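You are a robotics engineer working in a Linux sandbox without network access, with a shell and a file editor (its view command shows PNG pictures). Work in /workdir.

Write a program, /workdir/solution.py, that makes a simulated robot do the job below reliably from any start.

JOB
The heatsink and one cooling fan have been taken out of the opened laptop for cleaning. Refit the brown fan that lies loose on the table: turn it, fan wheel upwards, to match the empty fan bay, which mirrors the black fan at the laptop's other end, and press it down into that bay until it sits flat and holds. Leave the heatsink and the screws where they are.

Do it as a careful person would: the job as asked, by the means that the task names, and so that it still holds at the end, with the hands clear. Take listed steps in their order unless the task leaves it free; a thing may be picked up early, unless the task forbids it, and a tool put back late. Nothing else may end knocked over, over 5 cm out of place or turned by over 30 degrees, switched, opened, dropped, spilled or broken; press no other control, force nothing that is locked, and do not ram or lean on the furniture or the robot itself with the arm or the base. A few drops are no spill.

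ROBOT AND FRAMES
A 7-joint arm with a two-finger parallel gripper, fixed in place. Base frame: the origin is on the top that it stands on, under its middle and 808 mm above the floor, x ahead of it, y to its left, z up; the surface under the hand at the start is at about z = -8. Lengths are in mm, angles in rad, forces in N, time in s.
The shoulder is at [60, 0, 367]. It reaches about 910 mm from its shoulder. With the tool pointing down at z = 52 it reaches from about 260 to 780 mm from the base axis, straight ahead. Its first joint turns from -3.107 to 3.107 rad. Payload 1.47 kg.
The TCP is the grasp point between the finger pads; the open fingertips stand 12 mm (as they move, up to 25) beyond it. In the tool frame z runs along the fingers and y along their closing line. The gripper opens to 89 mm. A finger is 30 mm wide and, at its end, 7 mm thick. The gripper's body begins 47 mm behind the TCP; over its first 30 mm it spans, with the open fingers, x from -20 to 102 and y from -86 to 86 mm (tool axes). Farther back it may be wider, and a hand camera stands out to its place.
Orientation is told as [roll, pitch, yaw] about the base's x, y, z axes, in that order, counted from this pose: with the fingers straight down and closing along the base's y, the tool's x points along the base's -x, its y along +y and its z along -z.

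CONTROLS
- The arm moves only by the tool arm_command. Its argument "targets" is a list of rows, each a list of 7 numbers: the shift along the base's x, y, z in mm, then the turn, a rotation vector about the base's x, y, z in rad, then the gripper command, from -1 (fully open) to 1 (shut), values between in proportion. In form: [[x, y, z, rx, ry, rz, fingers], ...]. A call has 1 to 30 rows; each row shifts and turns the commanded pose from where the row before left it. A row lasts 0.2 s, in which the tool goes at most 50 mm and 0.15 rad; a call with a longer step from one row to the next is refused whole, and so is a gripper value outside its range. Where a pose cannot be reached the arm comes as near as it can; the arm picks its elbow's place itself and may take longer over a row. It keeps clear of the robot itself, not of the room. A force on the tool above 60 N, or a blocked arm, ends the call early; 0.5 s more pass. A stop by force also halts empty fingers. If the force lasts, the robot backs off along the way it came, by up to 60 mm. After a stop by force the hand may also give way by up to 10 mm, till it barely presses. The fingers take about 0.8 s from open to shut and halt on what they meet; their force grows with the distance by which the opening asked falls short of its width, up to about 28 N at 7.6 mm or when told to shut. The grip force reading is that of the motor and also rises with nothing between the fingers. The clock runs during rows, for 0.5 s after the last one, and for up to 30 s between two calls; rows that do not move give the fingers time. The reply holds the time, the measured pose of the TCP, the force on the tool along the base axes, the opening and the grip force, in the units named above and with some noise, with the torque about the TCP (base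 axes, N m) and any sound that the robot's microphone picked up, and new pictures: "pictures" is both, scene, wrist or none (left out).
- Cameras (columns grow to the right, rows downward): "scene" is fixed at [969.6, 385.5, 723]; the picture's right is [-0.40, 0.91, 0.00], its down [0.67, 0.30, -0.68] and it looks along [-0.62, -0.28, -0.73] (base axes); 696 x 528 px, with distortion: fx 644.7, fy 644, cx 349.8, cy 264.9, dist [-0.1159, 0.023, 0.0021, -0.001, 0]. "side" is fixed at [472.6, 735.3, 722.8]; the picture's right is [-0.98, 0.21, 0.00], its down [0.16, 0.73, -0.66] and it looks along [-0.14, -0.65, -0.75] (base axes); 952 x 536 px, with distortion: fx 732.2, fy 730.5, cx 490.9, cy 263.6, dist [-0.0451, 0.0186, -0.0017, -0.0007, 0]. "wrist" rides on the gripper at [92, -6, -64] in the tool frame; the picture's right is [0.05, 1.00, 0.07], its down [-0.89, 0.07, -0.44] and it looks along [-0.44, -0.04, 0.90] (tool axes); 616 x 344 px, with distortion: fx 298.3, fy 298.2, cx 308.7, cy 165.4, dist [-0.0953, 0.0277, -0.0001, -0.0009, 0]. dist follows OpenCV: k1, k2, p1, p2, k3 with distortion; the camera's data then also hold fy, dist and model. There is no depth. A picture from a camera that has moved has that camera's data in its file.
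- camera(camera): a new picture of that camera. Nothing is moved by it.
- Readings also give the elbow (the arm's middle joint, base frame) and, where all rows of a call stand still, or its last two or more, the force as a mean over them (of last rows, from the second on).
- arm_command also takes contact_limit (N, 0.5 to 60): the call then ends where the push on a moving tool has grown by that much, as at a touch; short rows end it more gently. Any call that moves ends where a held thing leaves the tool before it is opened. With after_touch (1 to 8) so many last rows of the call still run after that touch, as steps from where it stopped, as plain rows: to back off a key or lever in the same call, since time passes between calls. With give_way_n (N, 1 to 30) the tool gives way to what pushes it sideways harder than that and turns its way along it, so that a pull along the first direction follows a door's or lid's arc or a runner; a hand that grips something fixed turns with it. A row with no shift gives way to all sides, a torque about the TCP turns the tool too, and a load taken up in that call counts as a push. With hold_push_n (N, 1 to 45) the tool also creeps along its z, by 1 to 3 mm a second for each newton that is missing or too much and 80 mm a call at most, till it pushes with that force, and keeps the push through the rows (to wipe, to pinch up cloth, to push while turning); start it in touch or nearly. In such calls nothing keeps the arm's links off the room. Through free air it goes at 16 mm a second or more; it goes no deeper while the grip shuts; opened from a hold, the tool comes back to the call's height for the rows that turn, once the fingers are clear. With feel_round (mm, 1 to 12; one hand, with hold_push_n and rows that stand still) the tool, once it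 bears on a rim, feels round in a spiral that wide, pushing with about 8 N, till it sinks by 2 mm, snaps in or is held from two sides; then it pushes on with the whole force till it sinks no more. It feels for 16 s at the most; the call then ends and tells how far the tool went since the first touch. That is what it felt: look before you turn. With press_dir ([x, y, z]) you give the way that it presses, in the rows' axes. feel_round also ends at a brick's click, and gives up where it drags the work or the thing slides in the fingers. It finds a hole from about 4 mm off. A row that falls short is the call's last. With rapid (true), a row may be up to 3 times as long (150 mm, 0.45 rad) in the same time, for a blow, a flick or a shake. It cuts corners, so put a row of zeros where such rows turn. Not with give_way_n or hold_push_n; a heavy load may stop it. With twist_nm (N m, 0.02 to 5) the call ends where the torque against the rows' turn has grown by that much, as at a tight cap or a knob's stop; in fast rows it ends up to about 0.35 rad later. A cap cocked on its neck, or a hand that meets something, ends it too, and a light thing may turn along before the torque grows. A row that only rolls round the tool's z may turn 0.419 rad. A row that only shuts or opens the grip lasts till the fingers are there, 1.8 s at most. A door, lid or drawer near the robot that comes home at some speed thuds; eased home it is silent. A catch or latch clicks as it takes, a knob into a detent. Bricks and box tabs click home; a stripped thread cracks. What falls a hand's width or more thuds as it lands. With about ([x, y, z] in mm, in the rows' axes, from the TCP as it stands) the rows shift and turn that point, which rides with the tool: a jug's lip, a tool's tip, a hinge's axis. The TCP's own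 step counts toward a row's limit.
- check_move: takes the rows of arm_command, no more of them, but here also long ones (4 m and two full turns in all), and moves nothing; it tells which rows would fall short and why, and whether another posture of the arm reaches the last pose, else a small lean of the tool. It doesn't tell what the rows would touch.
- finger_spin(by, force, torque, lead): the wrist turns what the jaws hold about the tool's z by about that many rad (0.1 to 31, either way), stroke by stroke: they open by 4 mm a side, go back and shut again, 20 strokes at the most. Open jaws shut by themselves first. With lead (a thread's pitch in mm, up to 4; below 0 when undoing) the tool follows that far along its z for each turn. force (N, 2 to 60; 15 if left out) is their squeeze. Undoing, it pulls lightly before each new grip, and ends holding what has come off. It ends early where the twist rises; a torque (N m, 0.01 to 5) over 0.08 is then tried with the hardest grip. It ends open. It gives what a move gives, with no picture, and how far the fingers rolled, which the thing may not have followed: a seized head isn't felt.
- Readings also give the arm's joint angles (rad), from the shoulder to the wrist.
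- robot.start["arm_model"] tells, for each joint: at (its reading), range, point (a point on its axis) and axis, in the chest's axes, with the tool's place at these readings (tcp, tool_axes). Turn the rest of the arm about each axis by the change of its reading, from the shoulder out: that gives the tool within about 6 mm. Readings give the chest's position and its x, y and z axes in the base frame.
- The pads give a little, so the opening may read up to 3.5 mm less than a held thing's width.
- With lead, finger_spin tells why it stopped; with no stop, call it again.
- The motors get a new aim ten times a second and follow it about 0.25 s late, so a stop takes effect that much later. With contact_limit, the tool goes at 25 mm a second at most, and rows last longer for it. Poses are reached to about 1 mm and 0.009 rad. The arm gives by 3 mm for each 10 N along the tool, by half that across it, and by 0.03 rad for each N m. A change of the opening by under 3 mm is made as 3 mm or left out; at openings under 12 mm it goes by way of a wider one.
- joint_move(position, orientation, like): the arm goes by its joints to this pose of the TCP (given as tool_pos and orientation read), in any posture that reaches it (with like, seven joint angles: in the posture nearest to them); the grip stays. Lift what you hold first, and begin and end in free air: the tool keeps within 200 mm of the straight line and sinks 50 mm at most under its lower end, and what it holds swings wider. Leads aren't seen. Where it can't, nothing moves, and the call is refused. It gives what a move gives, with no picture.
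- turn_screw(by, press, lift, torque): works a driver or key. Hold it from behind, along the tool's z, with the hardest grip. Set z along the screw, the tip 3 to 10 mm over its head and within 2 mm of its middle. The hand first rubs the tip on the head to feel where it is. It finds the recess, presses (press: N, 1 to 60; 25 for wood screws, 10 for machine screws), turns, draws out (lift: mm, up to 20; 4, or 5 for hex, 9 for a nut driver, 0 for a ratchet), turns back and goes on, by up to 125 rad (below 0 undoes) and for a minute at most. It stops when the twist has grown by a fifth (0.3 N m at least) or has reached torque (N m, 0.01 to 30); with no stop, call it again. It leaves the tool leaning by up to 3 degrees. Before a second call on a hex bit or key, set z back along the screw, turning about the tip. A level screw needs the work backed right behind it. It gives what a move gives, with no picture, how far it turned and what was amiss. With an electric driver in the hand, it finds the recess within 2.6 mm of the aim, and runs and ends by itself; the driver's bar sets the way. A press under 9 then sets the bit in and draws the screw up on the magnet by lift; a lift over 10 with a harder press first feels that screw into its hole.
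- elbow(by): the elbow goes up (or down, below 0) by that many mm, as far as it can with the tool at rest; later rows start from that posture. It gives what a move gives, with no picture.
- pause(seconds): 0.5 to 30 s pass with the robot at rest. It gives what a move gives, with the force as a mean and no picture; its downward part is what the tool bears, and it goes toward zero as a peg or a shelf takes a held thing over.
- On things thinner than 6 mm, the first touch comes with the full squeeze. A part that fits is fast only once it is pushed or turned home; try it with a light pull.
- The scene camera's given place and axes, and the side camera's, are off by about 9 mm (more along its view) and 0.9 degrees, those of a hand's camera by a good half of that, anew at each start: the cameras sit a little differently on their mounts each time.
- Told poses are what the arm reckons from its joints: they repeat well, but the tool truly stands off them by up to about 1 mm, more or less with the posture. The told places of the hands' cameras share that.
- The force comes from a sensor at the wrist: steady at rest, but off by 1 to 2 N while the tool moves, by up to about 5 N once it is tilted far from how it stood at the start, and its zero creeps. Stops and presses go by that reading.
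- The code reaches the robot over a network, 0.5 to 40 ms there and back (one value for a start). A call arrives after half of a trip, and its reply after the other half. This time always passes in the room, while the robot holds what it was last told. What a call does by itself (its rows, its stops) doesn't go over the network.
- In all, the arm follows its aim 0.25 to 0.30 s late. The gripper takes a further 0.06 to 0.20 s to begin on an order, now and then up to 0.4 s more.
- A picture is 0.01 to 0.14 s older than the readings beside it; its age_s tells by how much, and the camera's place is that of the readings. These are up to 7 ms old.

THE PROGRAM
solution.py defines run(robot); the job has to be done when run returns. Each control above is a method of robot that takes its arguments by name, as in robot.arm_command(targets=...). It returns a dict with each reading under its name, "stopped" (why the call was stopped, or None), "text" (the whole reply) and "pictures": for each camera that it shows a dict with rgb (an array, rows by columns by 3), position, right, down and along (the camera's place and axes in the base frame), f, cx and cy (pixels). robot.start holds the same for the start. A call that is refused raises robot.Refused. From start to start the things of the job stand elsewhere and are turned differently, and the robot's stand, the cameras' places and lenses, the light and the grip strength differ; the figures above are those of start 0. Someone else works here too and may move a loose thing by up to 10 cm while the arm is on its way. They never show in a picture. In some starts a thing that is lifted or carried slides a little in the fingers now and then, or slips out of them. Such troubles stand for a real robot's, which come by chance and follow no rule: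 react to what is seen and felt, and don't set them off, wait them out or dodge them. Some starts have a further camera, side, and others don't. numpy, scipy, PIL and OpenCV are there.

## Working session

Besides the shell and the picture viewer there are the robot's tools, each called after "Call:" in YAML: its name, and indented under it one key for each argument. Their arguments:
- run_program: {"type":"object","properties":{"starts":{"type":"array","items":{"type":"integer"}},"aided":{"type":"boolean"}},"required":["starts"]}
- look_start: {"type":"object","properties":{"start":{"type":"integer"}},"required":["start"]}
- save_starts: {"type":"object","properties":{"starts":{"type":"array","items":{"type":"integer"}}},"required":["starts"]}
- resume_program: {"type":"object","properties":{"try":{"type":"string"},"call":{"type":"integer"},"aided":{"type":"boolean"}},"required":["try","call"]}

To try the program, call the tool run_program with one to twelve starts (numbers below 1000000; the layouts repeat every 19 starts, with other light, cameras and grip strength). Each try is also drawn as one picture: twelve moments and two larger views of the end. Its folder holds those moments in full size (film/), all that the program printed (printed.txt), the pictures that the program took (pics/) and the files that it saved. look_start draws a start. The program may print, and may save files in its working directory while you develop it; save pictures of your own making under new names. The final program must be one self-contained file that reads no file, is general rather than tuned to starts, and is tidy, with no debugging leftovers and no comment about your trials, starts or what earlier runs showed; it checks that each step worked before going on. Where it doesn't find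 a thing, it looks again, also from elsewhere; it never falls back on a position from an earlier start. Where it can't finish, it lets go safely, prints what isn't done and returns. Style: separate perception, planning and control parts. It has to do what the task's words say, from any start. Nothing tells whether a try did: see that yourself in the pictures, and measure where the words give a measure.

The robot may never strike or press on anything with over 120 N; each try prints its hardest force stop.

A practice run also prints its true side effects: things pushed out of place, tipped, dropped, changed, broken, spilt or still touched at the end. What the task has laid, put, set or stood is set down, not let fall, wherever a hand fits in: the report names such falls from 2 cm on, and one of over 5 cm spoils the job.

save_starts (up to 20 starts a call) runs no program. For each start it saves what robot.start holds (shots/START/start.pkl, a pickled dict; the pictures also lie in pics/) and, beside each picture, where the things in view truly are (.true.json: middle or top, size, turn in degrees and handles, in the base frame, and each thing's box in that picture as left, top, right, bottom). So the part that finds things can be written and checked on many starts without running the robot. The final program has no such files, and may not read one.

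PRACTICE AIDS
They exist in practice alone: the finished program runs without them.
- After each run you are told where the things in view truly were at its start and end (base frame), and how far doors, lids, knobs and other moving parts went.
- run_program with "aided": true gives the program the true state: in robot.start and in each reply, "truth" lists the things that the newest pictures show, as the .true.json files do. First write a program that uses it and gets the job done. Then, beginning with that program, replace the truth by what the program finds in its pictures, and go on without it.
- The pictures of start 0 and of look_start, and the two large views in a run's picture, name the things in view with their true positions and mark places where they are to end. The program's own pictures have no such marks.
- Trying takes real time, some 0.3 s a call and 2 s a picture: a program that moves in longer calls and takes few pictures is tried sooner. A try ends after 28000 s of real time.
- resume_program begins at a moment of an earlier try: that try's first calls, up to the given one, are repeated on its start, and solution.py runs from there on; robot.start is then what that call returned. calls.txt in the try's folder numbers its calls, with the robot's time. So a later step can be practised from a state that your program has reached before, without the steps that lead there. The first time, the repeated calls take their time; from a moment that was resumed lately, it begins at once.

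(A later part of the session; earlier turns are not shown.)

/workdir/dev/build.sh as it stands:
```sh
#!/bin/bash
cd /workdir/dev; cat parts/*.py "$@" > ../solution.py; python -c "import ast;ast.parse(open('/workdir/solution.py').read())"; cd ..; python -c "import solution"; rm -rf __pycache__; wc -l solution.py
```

```bash
cd /workdir; ls runs | tail -20; cat dev/moves.py; echo ------; cat runs/015_start3/out.txt | cut -c1-170 | head -150
```

```text
010_start10
010_start11
010_start13
010_start9
011_start0
012_start10
012_start13
012_start18
012_start2
012_start8
012_start9
013_start1
013_start27
013_start32
014_start1
014_start27
014_start32
015_start28
015_start3
015_start51


# ---------------- rehearsal: displaced fan, shifted seat, no side camera ----------------
ROUNDS=40
_acts=[('put',(90,-45),1.7),('put',(-80,20),3.1),('seat',),('drop',(0,-190)),('drop',(0,-130)),('drop',(0,-95)),('drop',(3,4))]; _from=[]
_lay=Job.lay_fan_in
def _lay2(j):
    if not _acts: return _lay(j)
    a=j.arm; act=_acts.pop(0)
    if not _from: _from.append(j.fan)
    if act[0]=='seat':
        j.seat=replace(j.seat,pose=j.seat.pose@frame(at=(30,25,0))); return _lay(j)
    a.lift(max(12,j.seat.at[2]+CARRY_HEIGHT-j.fan.place(FAN.points)[:,2].min()))
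    if act[0]=='put':
        old=j.fan; g=_from[0].pose@frame(turn(z=act[2]),(*act[1],12))@np.linalg.inv(j.in_hand)
        if abs(twist(g))>2.8: g=g@frame(turn(z=.7))
        a.travel(g,step=25); a.push_down(20,3); j.release(); j.fan=old
    else:
        a.move(*way_in(a.pose,j.seat.pose@frame(at=(*act[1],CARRY_HEIGHT if act[1][1]<0 else 6))@np.linalg.inv(j.in_hand),j.seat),step=25)
        a.set_opening(a.opening+6); a.move(raised(a.pose,15)); a.set_opening(0)
    raise Setback('rehearsed %s'%act[0])
Job.lay_fan_in=_lay2
Arm.room_pictures=lambda s:[Picture(s.robot.camera(camera='scene')['pictures']['scene'])]
def _tr(r,j,*a):
    t=_log[-1]['T'].get('brown cooling fan'); _say('   TRUE',t and (t['centre'],t['yaw'],t['tilt']))
_wrap(Job,'inspect_fan',_tr)
------
survey_bay 0.0
   spot [([627.0, 324.0, 10.0], 0.6)] 2.2s
   find 1 BAY [0.2, 0.96, 0.3, 0.47] [630.51, 306.41, 9.05] [-0.0, -0.0, -129.3] 0.2s
   find 2 BAY [0.96, 0.96, 0.96, 0.97] [630.59, 306.67, 8.72] [-0.0, -0.2, -129.2] 0.2s
   find 3 BAY [0.98, 0.98, 0.98, 0.98] [626.86, 305.46, 8.11] [-0.2, 0.1, -129.2] 0.2s
   find 4 BAY [0.93, 0.93, 0.93, 0.92] [631.19, 307.05, 8.37] [-0.2, -0.1, -129.2] 0.2s
   find 5 BAY [0.96, 0.96, 0.96, 0.96] [632.85, 310.03, 9.08] [0.1, -0.3, -129.2] 0.2s
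   find 6 BAY [0.98, 0.98, 0.98, 0.98] [630.22, 306.41, 8.65] [-0.0, -0.3, -129.2] 0.2s
   find 7 BAY [0.92, 0.92, 0.45, 0.4] [630.81, 306.86, 8.54] [-0.2, -0.3, -129.2] 0.2s
   find 8 BAY [0.96, 0.96, 0.96, 0.57] [630.75, 306.4, 8.45] [-0.2, -0.1, -129.3] 0.2s
   CAL [627.53, 311.59, 6.21] [0.1, -0.0, -129.4] 1.0022 mount [-5.39, -0.03, 2.6] [0.2, -0.2, 0.1]
locate_fan 25.9
   spot [([408.0, 420.0, -2.0], 0.48)] 1.1s
   find 10 FAN [0.14, 0.82, 0.41, 0.4] [407.55, 411.26, -5.83] [1.4, 0.1, -132.4] 0.4s
   find 11 FAN [0.95, 0.95, 0.48, 0.44] [408.29, 412.13, -2.19] [1.1, 0.1, -132.0] 0.4s
   TRUE ([407.0, 413.0, -4.0], -132.0, 0)
pick_fan 32.7
   grips [(1.6, 0.0), (3.1, 0.0)]
   find 12 FAN [0.95, 0.95, 0.75, 0.95] [408.1, 412.15, -2.27] [0.0, -0.5, -132.1] 0.3s
   send 43.2 {'contact_limit': 3} [411.6, 408.2, 8.5] [0.3, 0.0, 0.2] 80.1 None stopped in row 23: the force on the tool changed b 
   send 46.0 {} [410.6, 408.6, 11.9] [0.4, -0.4, 0.1] 69.2 None  
   send 50.8 {} [317.0, 377.9, 34.6] [0.2, -0.6, -0.6] 36.4 None stopped in row 14: the held thing left the tool; t 
let_go 50.8
locate_fan 53.7
   find 13 FAN [0.07, 0.98, 0.57, 0.33] [332.37, 384.45, -2.33] [0.0, -0.1, -56.3] 0.4s
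   TRUE ([332.0, 384.0, -4.0], -56.0, 0)
pick_fan 55.0
   grips [(1.6, 0.0), (3.1, 0.0)]
   find 14 FAN [0.93, 0.93, 0.44, 0.5] [332.37, 384.03, -2.36] [0.5, -0.3, -56.3] 0.3s
   send 63.8 {'contact_limit': 3} [337.2, 387.3, 7.9] [0.0, -0.5, 0.4] 80.9 None stopped in row 24: the force on the tool changed b 
   send 66.6 {} [337.0, 387.1, 11.9] [0.0, 0.0, -0.3] 69.2 None  
   send 68.1 {} [337.0, 387.2, 42.1] [0.2, 0.2, -0.3] 50.4 None stopped in row 6: the held thing left the tool; th 
let_go 68.1
locate_fan 70.9
   find 15 FAN [0.97, 0.97, 0.48, 0.96] [333.31, 384.35, -2.85] [0.4, -0.3, -57.3] 0.4s
   TRUE ([333.0, 384.0, -4.0], -57.0, 0)
pick_fan 72.7
   grips [(1.6, 0.0), (3.1, 0.0)]
   find 16 FAN [0.94, 0.94, 0.45, 0.94] [333.39, 384.61, -2.39] [0.6, -0.4, -57.5] 0.3s
   send 81.5 {'contact_limit': 3} [338.6, 388.0, 8.4] [0.3, -0.2, 0.0] 80.1 None stopped in row 24: the force on the tool changed b 
   send 84.3 {} [338.1, 387.1, 12.0] [0.1, -0.3, 0.2] 69.2 None  
lay_fan_in 84.3
   find 17 FAN [0.92, 0.95, 0.95, 0.95] [630.36, 269.65, 27.1] [1.0, -0.3, -130.1] 0.1s
let_go 91.6
   send 106.4 {'contact_limit': 3} [338.6, 387.4, 14.0] [0.1, -0.1, -0.2] 69.2 None stopped in row 30: the force on the tool changed b 
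release 106.4
   send 107.8 {} [338.6, 387.3, 14.0] [0.2, -0.2, 0.0] 75.9 None  
survey_bay 109.3
   spot [([627.0, 324.0, 10.0], 0.6)] 1.7s
   find 19 BAY [0.22, 0.97, 0.42, 0.45] [627.64, 311.98, 7.07] [0.3, 0.2, -129.5] 0.2s
   find 20 BAY [0.96, 0.96, 0.96, 0.96] [627.48, 311.8, 6.94] [0.2, -0.1, -129.4] 0.2s
   find 21 BAY [0.98, 0.98, 0.98, 0.98] [627.43, 311.42, 6.45] [0.1, 0.1, -129.5] 0.2s
   find 22 BAY [0.92, 0.92, 0.92, 0.9] [627.42, 311.6, 6.68] [0.1, -0.0, -129.5] 0.2s
   find 23 BAY [0.97, 0.97, 0.97, 0.49] [627.48, 311.75, 6.45] [0.2, -0.1, -129.4] 0.2s
   find 24 BAY [0.98, 0.98, 0.98, 0.98] [627.49, 311.51, 6.41] [0.2, -0.1, -129.4] 0.2s
   find 25 BAY [0.93, 0.93, 0.45, 0.51] [627.55, 311.21, 6.6] [0.1, -0.2, -129.4] 0.2s
   find 26 BAY [0.96, 0.96, 0.96, 0.62] [627.83, 311.57, 6.32] [0.0, 0.1, -129.5] 0.2s
   CAL [627.23, 311.65, 6.91] [0.2, 0.1, -129.2] 0.997 mount [-5.38, 0.27, 2.77] [0.3, -0.3, -0.1]
locate_fan 133.2
   find 27 FAN [0.95, 0.95, 0.44, 0.96] [337.11, 386.22, -2.6] [0.4, -0.1, -58.6] 0.4s
   TRUE ([336.0, 386.0, -4.0], -59.0, 0)
pick_fan 136.6
   grips [(1.6, 0.0), (3.1, 0.0)]
   find 28 FAN [0.95, 0.95, 0.95, 0.78] [336.88, 386.42, -2.42] [0.7, -0.4, -58.7] 0.3s
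   send 145.4 {'contact_limit': 3} [341.2, 389.3, 8.4] [0.2, -0.5, 0.1] 80.1 None stopped in row 24: the force on the tool changed b 
   send 148.2 {} [341.8, 389.6, 12.0] [0.1, -0.6, -0.1] 69.2 None  
   send 151.9 {} [397.5, 458.3, 43.1] [0.0, -0.7, -0.4] 6.8 None stopped in row 7: the held thing left the tool; th 
let_go 151.9
locate_fan 154.7
   find 29 FAN [0.1, 0.92, 0.53, 0.43] [379.83, 443.61, -2.78] [1.0, 0.2, -74.0] 0.3s
   TRUE ([379.0, 444.0, -4.0], -74.0, 0)
pick_fan 157.8
   grips [(1.6, 0.0), (3.1, 0.0)]
   find 30 FAN [0.92, 0.92, 0.48, 0.49] [379.56, 443.89, -2.41] [0.6, -0.3, -74.2] 0.3s
   send 167.2 {'contact_limit': 3} [384.7, 445.4, 8.4] [-0.1, -0.2, 0.1] 80.1 None stopped in row 24: the force on the tool changed b 
   send 170.0 {} [384.8, 445.3, 11.8] [0.3, -0.2, -0.3] 69.2 None  
   send 175.0 {} [510.6, 409.3, 43.2] [-0.1, -0.3, -0.7] 0.0 None stopped in row 12: the held thing left the tool; t 
let_go 175.0
locate_fan 177.8
   find 31 FAN [0.07, 0.96, 0.47, 0.47] [470.19, 448.62, -2.83] [0.9, 0.4, -122.9] 0.3s
   TRUE ([470.0, 449.0, -4.0], -123.0, 0)
pick_fan 181.2
   grips [(1.6, 0.0), (3.1, 0.0)]
   find 32 FAN [0.97, 0.97, 0.76, 0.97] [470.6, 448.93, -2.27] [0.4, -0.4, -123.0] 0.3s
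   send 191.7 {'contact_limit': 3} [475.3, 445.8, 8.5] [0.1, -0.3, 0.7] 80.1 None stopped in row 24: the force on the tool changed b 
   send 194.4 {} [475.1, 445.3, 11.9] [-0.1, 0.1, -0.5] 69.2 None  
   send 199.4 {} [557.0, 367.5, 43.1] [-0.1, -0.4, -0.7] 74.9 None  
   send 202.0 {} [557.0, 367.2, 58.1] [-0.2, -0.3, -0.6] 0.0 None  
let_go 202.0
locate_fan 204.9
   find 33 FAN [0.97, 0.97, 0.51, 0.42] [553.2, 370.47, 14.17] [-1.8, 4.7, -130.0] 0.3s
   TRUE ([552.0, 371.0, 12.0], -130.0, 5)
pick_fan 208.2
   grips [(1.6, 0.0), (3.1, 0.0)]
   find 34 FAN [0.92, 0.91, 0.91, 0.7] [552.92, 370.86, 14.6] [-2.1, 4.4, -130.0] 0.3s
   send 218.8 {'contact_limit': 3} [557.2, 367.1, 24.7] [-0.1, -0.4, 0.3] 80.1 None stopped in row 25: the force on the tool changed b 
   send 221.5 {} [557.3, 367.0, 28.2] [0.2, 0.1, -0.3] 68.9 None  
   send 222.7 {} [557.4, 366.9, 45.4] [0.0, 0.1, -0.4] 54.1 None stopped in row 4: the held thing left the tool; th 
let_go 222.7
locate_fan 225.6
   find 35 FAN [0.96, 0.96, 0.4, 0.49] [551.41, 369.78, 14.17] [-2.0, 4.9, -131.4] 0.3s
   TRUE ([550.0, 371.0, 12.0], -132.0, 5)
pick_fan 228.9
   grips [(1.6, 0.0), (3.1, 0.0)]
   find 36 FAN [0.93, 0.93, 0.93, 0.66] [551.15, 370.19, 14.39] [-2.3, 4.4, -131.4] 0.3s
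   send 239.6 {'contact_limit': 3} [555.3, 367.1, 24.4] [-0.4, -0.1, 0.6] 80.1 None stopped in row 24: the force on the tool changed b 
   send 242.3 {} [555.5, 366.7, 28.2] [0.2, 0.1, -0.4] 69.2 None  
lay_fan_in 242.3
   find 37 FAN [0.88, 0.88, 0.88, 0.88] [627.43, 312.76, 29.4] [0.1, 1.0, -129.8] 0.1s
   REL [-0.7, -0.77, 22.93] [-0.7, 0.3, -0.4] [1.32, 23.55] sup 0.88 0.91
   find 38 FAN [0.9, 0.91, 0.9, 0.91] [627.62, 311.95, 16.82] [-0.4, -0.1, -129.3] 0.1s
   REL [-0.1, -0.12, 9.98] [-0.1, -0.5, 0.0] [0.39, 10.26] sup 0.91 0.90
   send 251.4 {'contact_limit': 3} [631.5, 308.2, 22.7] [-0.4, -0.2, -0.4] 69.2 None stopped in row 10: the force on the tool changed b 
   find 39 FAN [0.91, 0.91, 0.91, 0.69] [627.67, 311.92, 8.66] [0.6, 0.2, -129.1] 0.1s
   REL [-0.32, 0.04, 1.79] [0.1, 0.3, 0.2] [0.64, 2.04] sup 0.91 0.84
release 251.4
   send 253.0 {} [631.4, 308.3, 22.5] [0.4, 0.0, -0.5] 75.9 None  
locate_fan 254.5
   find 40 FAN [0.98, 0.98, 0.49, 0.48] [627.5, 311.17, 5.8] [-0.2, 0.4, -129.2] 0.3s
   REL [0.4, 0.43, -1.31] [-0.3, -0.2, 0.1] [0.79, 1.64] sup 0.98 0.96
   TRUE ([627.0, 312.0, 4.0], -130.0, 0)
press_fan 257.6
   grips [(1.6, 0.0), (3.1, 0.0)]
   send 264.0 {'contact_limit': 6} [637.3, 307.5, 30.9] [-0.2, -0.7, 0.6] 43.9 snap stopped in row 12: the force on the tool changed b 
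locate_fan 265.5
   find 41 FAN [0.98, 0.98, 0.49, 0.35] [627.63, 311.87, 6.0] [-0.3, 0.3, -129.2] 0.4s
   REL [0.22, 0.0, -1.06] [-0.3, -0.4, 0.1] [0.4, 1.47] sup 0.98 0.95
   TRUE ([627.0, 312.0, 4.0], -130.0, 0)
```

```bash
cd /workdir; grep -v "^   find\|grips" runs/015_start28/out.txt | cut -c1-150 | tail -75; cat runs/015_start28/printed.txt | cut -c1-200
```

```text
   send 43.2 {'contact_limit': 3} [9.3, 635.7, 11.3] [-0.3, -0.1, 0.1] 88.8 None stopped in row 24: the force on the tool changed b 
   send 46.1 {} [8.8, 634.8, 13.7] [-0.3, 0.4, 2.4] 83.2 None  
   send 48.3 {} [9.0, 634.6, 43.7] [-0.7, -0.3, -0.1] 0.0 None stopped in row 6: the held thing left the tool; th 
let_go 48.3
locate_fan 51.3
   TRUE ([3.0, 632.0, -3.0], -89.0, 0)
pick_fan 52.8
   send 61.9 {'contact_limit': 3} [6.3, 636.7, 11.4] [-0.6, -0.3, 0.5] 88.8 None stopped in row 25: the force on the tool changed b 
   send 64.8 {} [6.5, 636.7, 13.8] [-0.7, 0.3, 2.2] 83.2 None  
   send 68.5 {} [9.9, 656.6, 43.5] [-0.2, 0.7, 0.6] 0.0 None stopped in row 6: the held thing left the tool; th 
let_go 68.5
locate_fan 71.4
   TRUE ([6.0, 641.0, -3.0], -77.0, 0)
pick_fan 73.8
   send 82.5 {'contact_limit': 3} [8.2, 646.7, 11.3] [-0.2, -0.1, 0.4] 88.8 None stopped in row 24: the force on the tool changed b 
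   send 85.4 {} [8.2, 646.0, 13.7] [-0.1, 0.3, 2.4] 83.2 None  
lay_fan_in 85.4
   send 90.4 {} [274.9, 677.0, 43.5] [-0.1, -0.3, 0.0] 25.6 None stopped in row 14: the held thing left the tool; t 
let_go 90.4
locate_fan 93.4
   TRUE ([233.0, 690.0, 9.0], -93.0, 2)
pick_fan 95.1
   send 105.9 {'contact_limit': 3} [243.4, 690.1, 25.3] [-0.2, -0.6, 0.3] 80.0 None stopped in row 26: the force on the tool changed b 
   send 108.8 {} [242.8, 689.8, 28.3] [-0.3, -0.7, 0.2] 69.2 None  
   send 110.5 {} [242.5, 690.0, 48.2] [-0.5, -0.5, -0.6] 44.5 None stopped in row 5: the held thing left the tool; th 
let_go 110.5
locate_fan 113.4
   TRUE ([237.0, 691.0, 9.0], -91.0, 2)
pick_fan 116.8
   send 127.7 {'contact_limit': 3} [247.6, 691.1, 25.0] [-0.5, -1.0, 0.8] 80.0 None stopped in row 26: the force on the tool changed b 
   send 130.6 {} [246.6, 690.7, 28.1] [-0.5, -0.4, -0.2] 69.2 None  
   send 135.8 {} [150.5, 673.7, 47.1] [-0.3, -0.5, -0.3] 74.4 None  
   send 138.6 {} [150.5, 674.3, 62.3] [-0.5, -0.7, -0.3] 0.0 None  
let_go 138.6
locate_fan 141.5
   TRUE ([146.0, 673.0, 13.0], -90.0, 6)
pick_fan 144.9
   send 156.1 {'contact_limit': 3} [150.6, 674.2, 26.9] [-0.5, -0.1, 0.6] 80.0 None stopped in row 26: the force on the tool changed b 
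   send 159.0 {} [150.4, 673.3, 30.6] [-0.2, 1.0, 2.2] 69.2 None  
   send 163.3 {} [182.8, 674.1, 44.3] [0.1, 0.2, 0.0] 75.1 None  
   send 166.0 {} [182.6, 673.2, 59.6] [-0.2, 0.2, 0.0] 0.0 None  
let_go 166.0
locate_fan 168.9
   TRUE ([178.0, 674.0, 13.0], -93.0, 2)
pick_fan 172.7
   send 184.3 {'contact_limit': 3} [183.7, 673.8, 24.2] [0.0, 0.0, 1.0] 80.9 None stopped in row 26: the force on the tool changed b 
   send 187.1 {} [183.9, 674.0, 28.3] [-0.1, 0.9, 2.0] 69.2 None  
   send 191.6 {} [280.1, 669.1, 27.3] [-0.2, 0.4, -0.1] 75.1 None  
   send 194.4 {} [280.0, 669.3, 42.4] [-0.5, 0.3, 0.1] 0.0 None  
let_go 194.4
locate_fan 197.3
let_go 200.9
survey_bay 202.9
   spot [([240.0, 705.0, 10.0], 0.52)] 1.9s
   CAL [246.92, 703.54, 8.0] [-0.0, 0.0, -90.4] 0.9993 mount [0.63, -1.63, -0.29] [-0.3, -0.3, -0.3]
locate_fan 226.9
   TRUE ([274.0, 669.0, 9.0], -92.0, 5)
pick_fan 228.6
   send 237.7 {'contact_limit': 3} [278.4, 675.3, 22.6] [-0.2, -0.3, -0.2] 88.8 None stopped in row 23: the force on the tool changed b 
   send 240.6 {} [278.1, 674.1, 24.8] [-0.4, -0.1, -0.5] 83.2 None  
lay_fan_in 240.6
   REL [-6.0, 0.41, 21.76] [-0.2, -0.6, -2.8] [8.12, 22.14] sup 0.91 0.84
   REL [-0.13, 0.16, 9.64] [0.2, -0.1, -0.0] [0.36, 9.82] sup 0.94 0.81
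   send 249.9 {'contact_limit': 3} [250.0, 700.9, 24.1] [-0.2, -0.2, 0.1] 82.8 None stopped in row 10: the force on the tool changed b 
   REL [-0.36, -0.38, 2.01] [0.1, -0.3, -0.0] [0.66, 2.22] sup 0.94 0.78
release 249.9
   send 251.0 {} [250.0, 700.9, 24.0] [-0.3, -0.1, -0.5] 88.8 None  
locate_fan 252.6
   REL [-0.09, -0.35, -0.86] [-0.2, -0.0, -0.1] [0.49, 0.98] sup 0.97 0.93
   TRUE ([246.0, 703.0, 5.0], -91.0, 0)
press_fan 254.3
   send 259.4 {'contact_limit': 6} [258.8, 707.4, 36.2] [-0.2, -0.6, 0.0] 44.5 snap stopped in row 12: the force on the tool changed b 
locate_fan 261.0
   REL [0.05, 0.12, -0.6] [-0.0, 0.1, -0.1] [0.3, 0.65] sup 0.98 0.93
   TRUE ([246.0, 703.0, 6.0], -91.0, 0)
Setback: a move ended early: stopped in row 6: the held thing left the tool; the commanded pose is now the measured one
Setback: a move ended early: stopped in row 6: the held thing left the tool; the commanded pose is now the measured one
Setback: a move ended early: stopped in row 14: the held thing left the tool; the commanded pose is now the measured one
Setback: a move ended early: stopped in row 5: the held thing left the tool; the commanded pose is now the measured one
Setback: rehearsed drop
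Setback: rehearsed drop
Setback: rehearsed drop
Setback: the bay is not seen where it was
The brown fan has snapped into its bay and sits flat.
```

```bash
cd /workdir; cat dev/summ.py; cat dev/smoke.py; cat dev/ed.py; ls runs/015_start28 runs/015_start28/film
```

```text
import sys,glob,re
for d in sorted(glob.glob(f'/workdir/runs/{sys.argv[1]}_*'),key=lambda s:int(s.split('start')[1])):
    o=open(d+'/out.txt').read().split('\n'); pr=open(d+'/printed.txt').read().strip().split('\n')
    steps=''.join({'survey_bay':'S','locate_fan':'l','pick_fan':'P','lay_fan_in':'L','release':'r','press_fan':'X','let_go':'!'}.get(l.split(' ')[0],'') for l in o)
    rel=[l for l in o if 'REL' in l]
    sup=[max(eval(re.search(r'\[.*?\]',l).group())) for l in o if l.startswith('   find')]
    snd=[re.sub(r'.*?(\{.*?\}).*\] \S+ (\S+).*',r'\1\2',l).replace("'contact_limit': ",'') for l in o if l.startswith('   send') and ' None ' not in l]
    g=[l for l in o if 'grips' in l]
    print(d.split('/')[-1],steps,g and g[0][9:].split('),')[0],'minsup',sorted(sup)[:2],snd,'gaps',[eval(re.findall(r'\[.*?\]',l)[2])[0] for l in rel],'END',rel and rel[-1][7:].split(' sup')[0],'OOR'*any('OUT OF' in l for l in o))
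    for l in pr:
        if 'sits' not in l: print('      ',l[:170])
import pickle,runpy,os,numpy as np
from scipy.spatial.transform import Rotation as R
os.makedirs('/tmp/smoke',exist_ok=True); os.chdir('/tmp/smoke')
class End(BaseException): pass
class Robot:
    class Refused(Exception): pass
    def __init__(s):
        s.start=pickle.load(open('/workdir/shots/0/start.pkl','rb')); s.L=pickle.load(open('/workdir/runs/011_start0/log.pkl','rb')); s.r=dict(s.start)
    def arm_command(s,targets,**k):
        r=dict(s.r,text='',stopped='touch' if k else None); r.pop('heard',None)
        for t in targets[:-3] if k else targets:
            assert np.linalg.norm(t[:3])<=50 and np.linalg.norm(t[3:6])<=.15 and abs(t[6])<=1
            r['tool_pos']=np.add(r['tool_pos'],t[:3]).tolist(); r['orientation']=(R.from_rotvec(t[3:6])*R.from_euler('xyz',r['orientation'])).as_euler('xyz').tolist()
        r['opening']=(1-targets[-1][6])*44.5 or 69
        if k.get('contact_limit',0)>4: r['heard']='snap'
        s.r=r; return r
    def camera(s,camera):
        for l in s.L:
            if l['tag']==camera: s.L=[x for x in s.L if x is not l]; return {'pictures':{camera:l['pic']}}
        raise End
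try: runpy.run_path('/workdir/solution.py')['run'](Robot())
except End: print('(out of pictures)')
def sub(f,*pairs):
    f='/workdir/dev/parts/'+f; s=open(f).read()
    for a,b in pairs:
        assert s.count(a)==1,(s.count(a),a)
        s=s.replace(a,b)
    open(f,'w').write(s)
runs/015_start28:
calls.txt
film
film.png
log.pkl
out.txt
pics
printed.txt
solution.py

runs/015_start28/film:
00_0s.png
01_14s.png
02_27s.png
03_48s.png
04_68s.png
05_90s.png
06_112s.png
07_136s.png
08_164s.png
09_197s.png
10_229s.png
11_265s.png
```

```bash
cd /workdir/dev; ./build.sh debug_tail.py && python smoke.py
```

```text
895 solution.py
The brown fan has snapped into its bay and sits flat.
```

Call:
run_program:
  starts: [3,28,32,4,5,6]

```text
start 3: the program ran to its end; ended at 144 s after 83 calls; force stops 0; side effects: none; picture: runs/016_start3/film.png
truly, at the start (base frame, mm): opened laptop middle [572.0, 205.0, 4.0], turned -130.0 degrees; brown cooling fan middle [407.0, 413.0, -4.0], turned -132.0 degrees; left fan wheel middle [418.0, 407.0, -4.0], turned to 0.0 degrees (shut 0.0, open 360.0); blue precision screwdriver middle [469.0, 311.0, 3.0], turned -41.0 degrees; teal ssd middle [486.0, 272.0, 5.0], turned -130.0 degrees; memory shield middle [535.0, 275.0, 5.0], turned -130.0 degrees; laptop power button middle [613.0, 405.0, 5.0], slid to -0.0 (shut 0.0, open 1.0); plastic pry card middle [328.0, 136.0, -7.0], turned -148.0 degrees; black cooling fan middle [485.0, 137.0, 4.0], turned -130.0 degrees; laptop lid middle [573.0, 204.0, -4.0], turned to -0.0 degrees (shut 0.0, open 135.0); right fan wheel middle [487.0, 127.0, 4.0], turned to -0.0 degrees (shut 0.0, open 360.0); keyboard connector latch middle [576.0, 184.0, 4.0], turned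 to -0.0 degrees (shut 0.0, open 90.0); red antenna lead middle [470.0, 107.0, 8.0], turned to -0.0 degrees (shut 0.0, open 150.0); backlight ribbon cable middle [569.0, 157.0, 2.0], turned to -0.0 degrees (shut 0.0, open 50.0); sensor ribbon cable middle [563.0, 148.0, 2.0], turned to -0.0 degrees (shut 0.0, open 50.0); audio board ribbon cable middle [646.0, 252.0, 2.0], turned to -0.0 degrees (shut 0.0, open 50.0)
truly, at the end (base frame, mm): opened laptop middle [572.0, 205.0, 4.0], turned -130.0 degrees; brown cooling fan middle [627.0, 312.0, 4.0], turned -129.0 degrees; left fan wheel middle [638.0, 307.0, 4.0], turned to -0.7 degrees (shut 0.0, open 360.0); audio board connector latch middle [636.0, 258.0, 4.0], turned to -0.0 degrees (shut 0.0, open 90.0); memory shield middle [536.0, 275.0, 5.0], turned -130.0 degrees; audio board ribbon cable middle [646.0, 252.0, 2.0], turned to 0.0 degrees (shut 0.0, open 50.0); touchpad connector latch middle [600.0, 213.0, 4.0], turned to -0.0 degrees (shut 0.0, open 90.0); touchpad ribbon cable middle [618.0, 198.0, 2.0], turned to 0.0 degrees (shut 0.0, open 50.0); laptop lid middle [573.0, 204.0, -4.0], turned to -0.0 degrees (shut 0.0, open 135.0); keyboard connector latch middle [576.0, 184.0, 4.0], turned to -0.0 degrees (shut 0.0, open 90.0); teal ssd middle [486.0, 272.0, 5.0], turned -130.0 degrees; laptop power button middle [614.0, 405.0, 5.0], slid to -0.0 (shut 0.0, open 1.0); keyboard ribbon cable middle [594.0, 169.0, 2.0], turned to 0.0 degrees (shut 0.0, open 50.0); white antenna lead middle [677.0, 373.0, -2.0], turned to 0.0 degrees (shut 0.0, open 150.0); backlight ribbon cable middle [569.0, 156.0, 2.0], turned to 0.0 degrees (shut 0.0, open 50.0); sensor ribbon cable middle [563.0, 148.0, 2.0],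 turned to 0.0 degrees (shut 0.0, open 50.0)
truly, parts that move: left fan wheel turns from 0 (shut) to 360 (open) degrees: 0 at the start, -1 to 0 on the way, -0.7 at the end; laptop power button slides from 0 (shut) to 1 (open) mm: -0 at the start, -0 to -0 on the way, -0 at the end; laptop lid turns from 0 (shut) to 135 (open) degrees: -0 at the start, -0 to -0 on the way, -0 at the end; right fan wheel turns from 0 (shut) to 360 (open) degrees: -0 at the start, -0 to -0 on the way, -0 at the end; keyboard connector latch turns from 0 (shut) to 90 (open) degrees: -0 at the start, -0 to -0 on the way, -0 at the end; red antenna lead turns from 0 (shut) to 150 (open) degrees: -0 at the start, -0 to -0 on the way, -0 at the end; backlight ribbon cable turns from 0 (shut) to 50 (open) degrees: -0 at the start, -0 to -0 on the way, 0 at the end; sensor ribbon cable turns from 0 (shut) to 50 (open) degrees: -0 at the start, -0 to -0 on the way, 0 at the end
Setback: a move ended early: stopped in row 5: the held thing left the tool; the commanded pose is now the measured one
Setback: a move ended early: stopped in row 6: the held thing left the tool; the commanded pose is now the measured one
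Setback: a move ended early: stopped in row 15: the held thing left the tool; the commanded pose is now the measured one
The brown fan has snapped into its bay and sits flat.

start 28: the program ran to its end; ended at 95 s after 61 calls; force stops 0; side effects: none; picture: runs/016_start28/film.png
truly, at the start (base frame, mm): opened laptop middle [271.0, 585.0, 6.0], turned -91.0 degrees; plastic pry card middle [207.0, 325.0, -5.0], turned 117.0 degrees; screw dish middle [163.0, 233.0, 3.0], turned -66.0 degrees; red antenna lead middle [252.0, 445.0, 10.0], turned to -0.0 degrees (shut 0.0, open 150.0); black cooling fan middle [246.0, 478.0, 6.0], turned -91.0 degrees; right fan wheel middle [254.0, 471.0, 6.0], turned to -0.0 degrees (shut 0.0, open 360.0); steel tweezers middle [351.0, 324.0, -1.0], turned -76.0 degrees; tweezers leg middle [341.0, 315.0, -1.0], turned to -0.0 degrees (shut 0.0, open 3.0); nylon spudger middle [354.0, 256.0, -3.0], turned 88.0 degrees; usb board connector latch middle [286.0, 505.0, 6.0], turned to -0.0 degrees (shut 0.0, open 90.0); usb board ribbon cable middle [303.0, 504.0, 4.0], turned to -0.0 degrees (shut 0.0, open 50.0); black ssd middle [333.0, 186.0, -4.0], turned -98.0 degrees; thermal paste syringe middle [164.0, 117.0, -1.0], turned -89.0 degrees; syringe plunger middle [220.0, 118.0, 0.0], slid to 0.0 (shut 0.0, open 30.0); sensor ribbon cable middle [299.0, 535.0, 4.0], turned to -0.0 degrees (shut 0.0, open 50.0); backlight ribbon cable middle [299.0, 545.0, 4.0], turned to -0.0 degrees (shut 0.0, open 50.0)
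truly, at the end (base frame, mm): opened laptop middle [271.0, 585.0, 6.0], turned -91.0 degrees; memory shield middle [198.0, 617.0, 7.0], turned -91.0 degrees; brown cooling fan middle [246.0, 703.0, 6.0], turned -91.0 degrees; audio board connector latch middle [288.0, 666.0, 6.0], turned to -0.0 degrees (shut 0.0, open 90.0); left fan wheel middle [258.0, 706.0, 6.0], turned to 1.6 degrees (shut 0.0, open 360.0); touchpad connector latch middle [288.0, 609.0, 6.0], turned to -0.0 degrees (shut 0.0, open 90.0); audio board ribbon cable middle [299.0, 668.0, 4.0], turned to -0.0 degrees (shut 0.0, open 50.0); teal ssd middle [162.0, 583.0, 7.0], turned -91.0 degrees; laptop lid middle [272.0, 585.0, -3.0], turned to -0.0 degrees (shut 0.0, open 135.0); touchpad ribbon cable middle [311.0, 608.0, 4.0], turned to -0.0 degrees (shut 0.0, open 50.0); keyboard connector latch middle [287.0, 571.0, 6.0], turned to -0.0 degrees (shut 0.0, open 90.0); keyboard ribbon cable middle [311.0, 570.0, 4.0], turned to -0.0 degrees (shut 0.0, open 50.0); backlight connector latch middle [288.0, 545.0, 6.0], turned to -0.0 degrees (shut 0.0, open 90.0); backlight ribbon cable middle [299.0, 545.0, 4.0], turned to -0.0 degrees (shut 0.0, open 50.0); sensor connector latch middle [287.0, 535.0, 6.0], turned to -0.0 degrees (shut 0.0, open 90.0); blue precision screwdriver middle [120.0, 599.0, 5.0], turned 2.0 degrees
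truly, parts that move: red antenna lead turns from 0 (shut) to 150 (open) degrees: -0 at the start, -0 to -0 on the way, -0 at the end; right fan wheel turns from 0 (shut) to 360 (open) degrees: -0 at the start, -0 to -0 on the way, -0 at the end; tweezers leg turns from 0 (shut) to 3 (open) degrees: -0 at the start, -0 to -0 on the way, -0 at the end; usb board connector latch turns from 0 (shut) to 90 (open) degrees: -0 at the start, -0 to -0 on the way, -0 at the end; usb board ribbon cable turns from 0 (shut) to 50 (open) degrees: -0 at the start, -0 to -0 on the way, -0 at the end; syringe plunger slides from 0 (shut) to 30 (open) mm: 0 at the start, 0 to 0 on the way, 0 at the end; sensor ribbon cable turns from 0 (shut) to 50 (open) degrees: -0 at the start, -0 to -0 on the way, -0 at the end; backlight ribbon cable turns from 0 (shut) to 50 (open) degrees: -0 at the start, -0 to -0 on the way, -0 at the end
Setback: a move ended early: stopped in row 9: the held thing left the tool; the commanded pose is now the measured one
The brown fan has snapped into its bay and sits flat.

start 32: the program ran to its end; ended at 96 s after 61 calls; force stops 0; side effects: none; picture: runs/016_start32/film.png
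truly, at the start (base frame, mm): opened laptop middle [394.0, 337.0, 8.0], turned 6.0 degrees; memory shield middle [371.0, 261.0, 9.0], turned 6.0 degrees; audio board connector latch middle [311.0, 344.0, 8.0], turned to -0.0 degrees (shut 0.0, open 90.0); teal ssd middle [409.0, 229.0, 8.0], turned 6.0 degrees; audio board ribbon cable middle [309.0, 354.0, 6.0], turned to -0.0 degrees (shut 0.0, open 50.0); keyboard connector latch middle [406.0, 355.0, 8.0], turned to -0.0 degrees (shut 0.0, open 90.0); laptop lid middle [394.0, 338.0, -1.0], turned to -0.0 degrees (shut 0.0, open 135.0); blue precision screwdriver middle [398.0, 190.0, 7.0], turned 95.0 degrees; touchpad ribbon cable middle [366.0, 374.0, 5.0], turned to -0.0 degrees (shut 0.0, open 50.0); keyboard ribbon cable middle [403.0, 378.0, 5.0], turned to -0.0 degrees (shut 0.0, open 50.0); white antenna lead middle [202.0, 289.0, 1.0], turned to 0.0 degrees (shut 0.0, open 150.0); backlight ribbon cable middle [430.0, 369.0, 6.0], turned to -0.0 degrees (shut 0.0, open 50.0); sensor ribbon cable middle [440.0, 371.0, 6.0], turned to -0.0 degrees (shut 0.0, open 50.0); usb board connector latch middle [471.0, 362.0, 8.0], turned to -0.0 degrees (shut 0.0, open 90.0); usb board ribbon cable middle [470.0, 378.0, 6.0], turned to -0.0 degrees (shut 0.0, open 50.0); black cooling fan middle [504.0, 325.0, 7.0], turned 6.0 degrees
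truly, at the end (base frame, mm): opened laptop middle [394.0, 337.0, 8.0], turned 6.0 degrees; brown cooling fan middle [280.0, 298.0, 7.0], turned 6.0 degrees; left fan wheel middle [276.0, 309.0, 7.0], turned to 1.3 degrees (shut 0.0, open 360.0); white antenna lead middle [202.0, 289.0, 1.0], turned to 0.0 degrees (shut 0.0, open 150.0); audio board connector latch middle [311.0, 344.0, 8.0], turned to -0.0 degrees (shut 0.0, open 90.0); audio board ribbon cable middle [309.0, 354.0, 6.0], turned to -0.0 degrees (shut 0.0, open 50.0); memory shield middle [371.0, 261.0, 9.0], turned 6.0 degrees; touchpad ribbon cable middle [366.0, 374.0, 5.0], turned to -0.0 degrees (shut 0.0, open 50.0); teal ssd middle [409.0, 229.0, 8.0], turned 6.0 degrees; laptop lid middle [394.0, 338.0, -1.0], turned to -0.0 degrees (shut 0.0, open 135.0); keyboard connector latch middle [406.0, 355.0, 8.0], turned to -0.0 degrees (shut 0.0, open 90.0); red screwdriver middle [161.0, 351.0, 3.0], turned -168.0 degrees; keyboard ribbon cable middle [403.0, 378.0, 5.0], turned to -0.0 degrees (shut 0.0, open 50.0); blue precision screwdriver middle [398.0, 190.0, 7.0], turned 95.0 degrees; ssd screw middle [449.0, 233.0, 9.0], turned 6.0 degrees; backlight ribbon cable middle [430.0, 369.0, 6.0], turned to -0.0 degrees (shut 0.0, open 50.0)
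truly, parts that move: audio board connector latch turns from 0 (shut) to 90 (open) degrees: -0 at the start, -0 to -0 on the way, -0 at the end; audio board ribbon cable turns from 0 (shut) to 50 (open) degrees: -0 at the start, -0 to -0 on the way, -0 at the end; keyboard connector latch turns from 0 (shut) to 90 (open) degrees: -0 at the start, -0 to -0 on the way, -0 at the end; laptop lid turns from 0 (shut) to 135 (open) degrees: -0 at the start, -0 to -0 on the way, -0 at the end; touchpad ribbon cable turns from 0 (shut) to 50 (open) degrees: -0 at the start, -0 to -0 on the way, -0 at the end; keyboard ribbon cable turns from 0 (shut) to 50 (open) degrees: -0 at the start, -0 to -0 on the way, -0 at the end; white antenna lead turns from 0 (shut) to 150 (open) degrees: 0 at the start, 0 to 0 on the way, 0 at the end; backlight ribbon cable turns from 0 (shut) to 50 (open) degrees: -0 at the start, -0 to -0 on the way, -0 at the end
Setback: a move ended early: stopped in row 17: the held thing left the tool; the commanded pose is now the measured one
The brown fan has snapped into its bay and sits flat.

start 4: the program ran to its end; ended at 81 s after 49 calls; force stops 0; side effects: none; picture: runs/016_start4/film.png
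truly, at the start (base frame, mm): opened laptop middle [535.0, 151.0, 3.0], turned -128.0 degrees; brown cooling fan middle [356.0, 353.0, -5.0], turned -129.0 degrees; left fan wheel middle [367.0, 347.0, -5.0], turned to 0.0 degrees (shut 0.0, open 360.0); blue precision screwdriver middle [424.0, 254.0, 2.0], turned -38.0 degrees; teal ssd middle [447.0, 216.0, 4.0], turned -128.0 degrees; memory shield middle [496.0, 221.0, 4.0], turned -128.0 degrees; laptop power button middle [570.0, 352.0, 4.0], slid to -0.0 (shut 0.0, open 1.0); black cooling fan middle [450.0, 81.0, 3.0], turned -128.0 degrees; plastic pry card middle [303.0, 25.0, -8.0], turned -169.0 degrees; right fan wheel middle [452.0, 71.0, 3.0], turned to -0.0 degrees (shut 0.0, open 360.0); red antenna lead middle [435.0, 51.0, 7.0], turned to -0.0 degrees (shut 0.0, open 150.0); laptop lid middle [536.0, 151.0, -5.0], turned to -0.0 degrees (shut 0.0, open 135.0); keyboard connector latch middle [540.0, 130.0, 3.0], turned to -0.0 degrees (shut 0.0, open 90.0); touchpad connector latch middle [562.0, 160.0, 3.0], turned to -0.0 degrees (shut 0.0, open 90.0); usb board connector latch middle [499.0, 79.0, 3.0], turned to -0.0 degrees (shut 0.0, open 90.0); audio board connector latch middle [597.0, 206.0, 3.0], turned to -0.0 degrees (shut 0.0, open 90.0)
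truly, at the end (base frame, mm): opened laptop middle [535.0, 151.0, 3.0], turned -128.0 degrees; brown cooling fan middle [586.0, 261.0, 3.0], turned -128.0 degrees; left fan wheel middle [597.0, 256.0, 3.0], turned to -0.5 degrees (shut 0.0, open 360.0); memory shield middle [496.0, 221.0, 4.0], turned -128.0 degrees; audio board connector latch middle [597.0, 206.0, 3.0], turned to -0.0 degrees (shut 0.0, open 90.0); audio board ribbon cable middle [607.0, 201.0, 1.0], turned to -0.0 degrees (shut 0.0, open 50.0); laptop power button middle [570.0, 352.0, 4.0], slid to -0.0 (shut 0.0, open 1.0); touchpad connector latch middle [562.0, 160.0, 3.0], turned to -0.0 degrees (shut 0.0, open 90.0); white antenna lead middle [634.0, 323.0, -3.0], turned to 0.0 degrees (shut 0.0, open 150.0); teal ssd middle [447.0, 216.0, 4.0], turned -128.0 degrees; touchpad ribbon cable middle [581.0, 146.0, 1.0], turned to -0.0 degrees (shut 0.0, open 50.0); laptop lid middle [536.0, 151.0, -5.0], turned to -0.0 degrees (shut 0.0, open 135.0); keyboard connector latch middle [540.0, 130.0, 3.0], turned to -0.0 degrees (shut 0.0, open 90.0); keyboard ribbon cable middle [558.0, 116.0, 1.0], turned to -0.0 degrees (shut 0.0, open 50.0); blue precision screwdriver middle [424.0, 254.0, 2.0], turned -38.0 degrees; backlight ribbon cable middle [533.0, 103.0, 1.0], turned to -0.0 degrees (shut 0.0, open 50.0)
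truly, parts that move: left fan wheel turns from 0 (shut) to 360 (open) degrees: 0 at the start, -0.5 to 0 on the way, -0.5 at the end; laptop power button slides from 0 (shut) to 1 (open) mm: -0 at the start, -0 to -0 on the way, -0 at the end; right fan wheel turns from 0 (shut) to 360 (open) degrees: -0 at the start, -0 to -0 on the way, -0 at the end; red antenna lead turns from 0 (shut) to 150 (open) degrees: -0 at the start, -0 to -0 on the way, -0 at the end; laptop lid turns from 0 (shut) to 135 (open) degrees: -0 at the start, -0 to -0 on the way, -0 at the end; keyboard connector latch turns from 0 (shut) to 90 (open) degrees: -0 at the start, -0 to -0 on the way, -0 at the end; touchpad connector latch turns from 0 (shut) to 90 (open) degrees: -0 at the start, -0 to -0 on the way, -0 at the end; usb board connector latch turns from 0 (shut) to 90 (open) degrees: -0 at the start, -0 to -0 on the way, -0 at the end
The brown fan has snapped into its bay and sits flat.

start 5: the program ran to its end; ended at 103 s after 61 calls; force stops 0; side effects: none; picture: runs/016_start5/film.png
truly, at the start (base frame, mm): opened laptop middle [584.0, 134.0, 11.0], turned -132.0 degrees; brown cooling fan middle [419.0, 339.0, 2.0], turned -132.0 degrees; left fan wheel middle [430.0, 333.0, 2.0], turned to 0.0 degrees (shut 0.0, open 360.0); blue precision screwdriver middle [481.0, 237.0, 10.0], turned -41.0 degrees
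truly, at the end (base frame, mm): opened laptop middle [584.0, 134.0, 11.0], turned -132.0 degrees; brown cooling fan middle [642.0, 240.0, 10.0], turned -131.0 degrees; left fan wheel middle [653.0, 234.0, 11.0], turned to -0.6 degrees (shut 0.0, open 360.0); audio board connector latch middle [649.0, 185.0, 11.0], turned to -0.0 degrees (shut 0.0, open 90.0); memory shield middle [549.0, 206.0, 12.0], turned -132.0 degrees; audio board ribbon cable middle [659.0, 179.0, 9.0], turned to -0.0 degrees (shut 0.0, open 50.0); touchpad connector latch middle [611.0, 141.0, 11.0], turned to -0.0 degrees (shut 0.0, open 90.0); touchpad ribbon cable middle [629.0, 126.0, 9.0], turned to 0.0 degrees (shut 0.0, open 50.0); laptop lid middle [584.0, 134.0, 2.0], turned to -0.0 degrees (shut 0.0, open 135.0); laptop power button middle [632.0, 333.0, 11.0], slid to -0.0 (shut 0.0, open 1.0); teal ssd middle [500.0, 204.0, 12.0], turned -132.0 degrees; keyboard connector latch middle [587.0, 113.0, 11.0], turned to -0.0 degrees (shut 0.0, open 90.0); white antenna lead middle [694.0, 299.0, 4.0], turned to 0.0 degrees (shut 0.0, open 150.0); keyboard ribbon cable middle [604.0, 97.0, 9.0], turned to -0.0 degrees (shut 0.0, open 50.0); backlight ribbon cable middle [578.0, 86.0, 9.0], turned to -0.0 degrees (shut 0.0, open 50.0); blue precision screwdriver middle [481.0, 237.0, 10.0], turned -41.0 degrees
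truly, parts that move: left fan wheel turns from 0 (shut) to 360 (open) degrees: 0 at the start, -0.6 to 0 on the way, -0.6 at the end; audio board ribbon cable turns from 0 (shut) to 50 (open) degrees: -0 at the start, -0 to -0 on the way, -0 at the end; white antenna lead turns from 0 (shut) to 150 (open) degrees: 0 at the start, 0 to 0 on the way, 0 at the end; touchpad ribbon cable turns from 0 (shut) to 50 (open) degrees: -0 at the start, -0 to -0 on the way, 0 at the end; laptop lid turns from 0 (shut) to 135 (open) degrees: -0 at the start, -0 to -0 on the way, -0 at the end; keyboard connector latch turns from 0 (shut) to 90 (open) degrees: -0 at the start, -0 to -0 on the way, -0 at the end; keyboard ribbon cable turns from 0 (shut) to 50 (open) degrees: -0 at the start, -0 to -0 on the way, -0 at the end; backlight ribbon cable turns from 0 (shut) to 50 (open) degrees: -0 at the start, -0 to -0 on the way, -0 at the end
Setback: a move ended early: stopped in row 5: the held thing left the tool; the commanded pose is now the measured one
The brown fan has snapped into its bay and sits flat.

start 6: the program ran to its end; ended at 80 s after 49 calls; force stops 0; side effects: none; picture: runs/016_start6/film.png
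truly, at the start (base frame, mm): opened laptop middle [564.0, 93.0, 7.0], turned -136.0 degrees; brown cooling fan middle [429.0, 333.0, -2.0], turned -140.0 degrees; left fan wheel middle [439.0, 326.0, -2.0], turned to 0.0 degrees (shut 0.0, open 360.0); blue precision screwdriver middle [477.0, 224.0, 6.0], turned -49.0 degrees; teal ssd middle [486.0, 170.0, 7.0], turned -136.0 degrees; plastic pry card middle [282.0, 79.0, -4.0], turned -129.0 degrees; memory shield middle [536.0, 168.0, 7.0], turned -136.0 degrees; laptop power button middle [629.0, 287.0, 7.0], slid to -0.0 (shut 0.0, open 1.0); black cooling fan middle [470.0, 37.0, 6.0], turned -136.0 degrees; right fan wheel middle [470.0, 26.0, 6.0], turned to -0.0 degrees (shut 0.0, open 360.0); red antenna lead middle [451.0, 9.0, 10.0], turned to -0.0 degrees (shut 0.0, open 150.0)
truly, at the end (base frame, mm): opened laptop middle [564.0, 93.0, 7.0], turned -136.0 degrees; brown cooling fan middle [631.0, 194.0, 6.0], turned -136.0 degrees; left fan wheel middle [641.0, 187.0, 6.0], turned to 0.0 degrees (shut 0.0, open 360.0); audio board connector latch middle [634.0, 138.0, 7.0], turned to -0.0 degrees (shut 0.0, open 90.0); audio board ribbon cable middle [643.0, 131.0, 5.0], turned to -0.0 degrees (shut 0.0, open 50.0); memory shield middle [536.0, 168.0, 7.0], turned -136.0 degrees; touchpad connector latch middle [593.0, 98.0, 7.0], turned to -0.0 degrees (shut 0.0, open 90.0); touchpad ribbon cable middle [609.0, 81.0, 4.0], turned to 0.0 degrees (shut 0.0, open 50.0); laptop power button middle [629.0, 287.0, 7.0], slid to -0.0 (shut 0.0, open 1.0); laptop lid middle [565.0, 93.0, -2.0], turned to -0.0 degrees (shut 0.0, open 135.0); white antenna lead middle [688.0, 248.0, 0.0], turned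 to 0.0 degrees (shut 0.0, open 150.0); keyboard connector latch middle [566.0, 72.0, 7.0], turned to -0.0 degrees (shut 0.0, open 90.0); teal ssd middle [486.0, 170.0, 7.0], turned -136.0 degrees; keyboard ribbon cable middle [582.0, 55.0, 4.0], turned to -0.0 degrees (shut 0.0, open 50.0); backlight ribbon cable middle [555.0, 46.0, 5.0], turned to -0.0 degrees (shut 0.0, open 50.0); blue precision screwdriver middle [477.0, 224.0, 6.0], turned -49.0 degrees
truly, parts that move: left fan wheel turns from 0 (shut) to 360 (open) degrees: 0 at the start, 0 to 0.4 on the way, 0 at the end; laptop power button slides from 0 (shut) to 1 (open) mm: -0 at the start, -0 to -0 on the way, -0 at the end; right fan wheel turns from 0 (shut) to 360 (open) degrees: -0 at the start, -0 to -0 on the way, -0 at the end; red antenna lead turns from 0 (shut) to 150 (open) degrees: -0 at the start, -0 to -0 on the way, -0 at the end; audio board ribbon cable turns from 0 (shut) to 50 (open) degrees: -0 at the start, -0 to -0 on the way, -0 at the end; white antenna lead turns from 0 (shut) to 150 (open) degrees: 0 at the start, 0 to 0 on the way, 0 at the end; touchpad ribbon cable turns from 0 (shut) to 50 (open) degrees: -0 at the start, -0 to -0 on the way, 0 at the end; laptop lid turns from 0 (shut) to 135 (open) degrees: -0 at the start, -0 to -0 on the way, -0 at the end
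The brown fan has snapped into its bay and sits flat.
```

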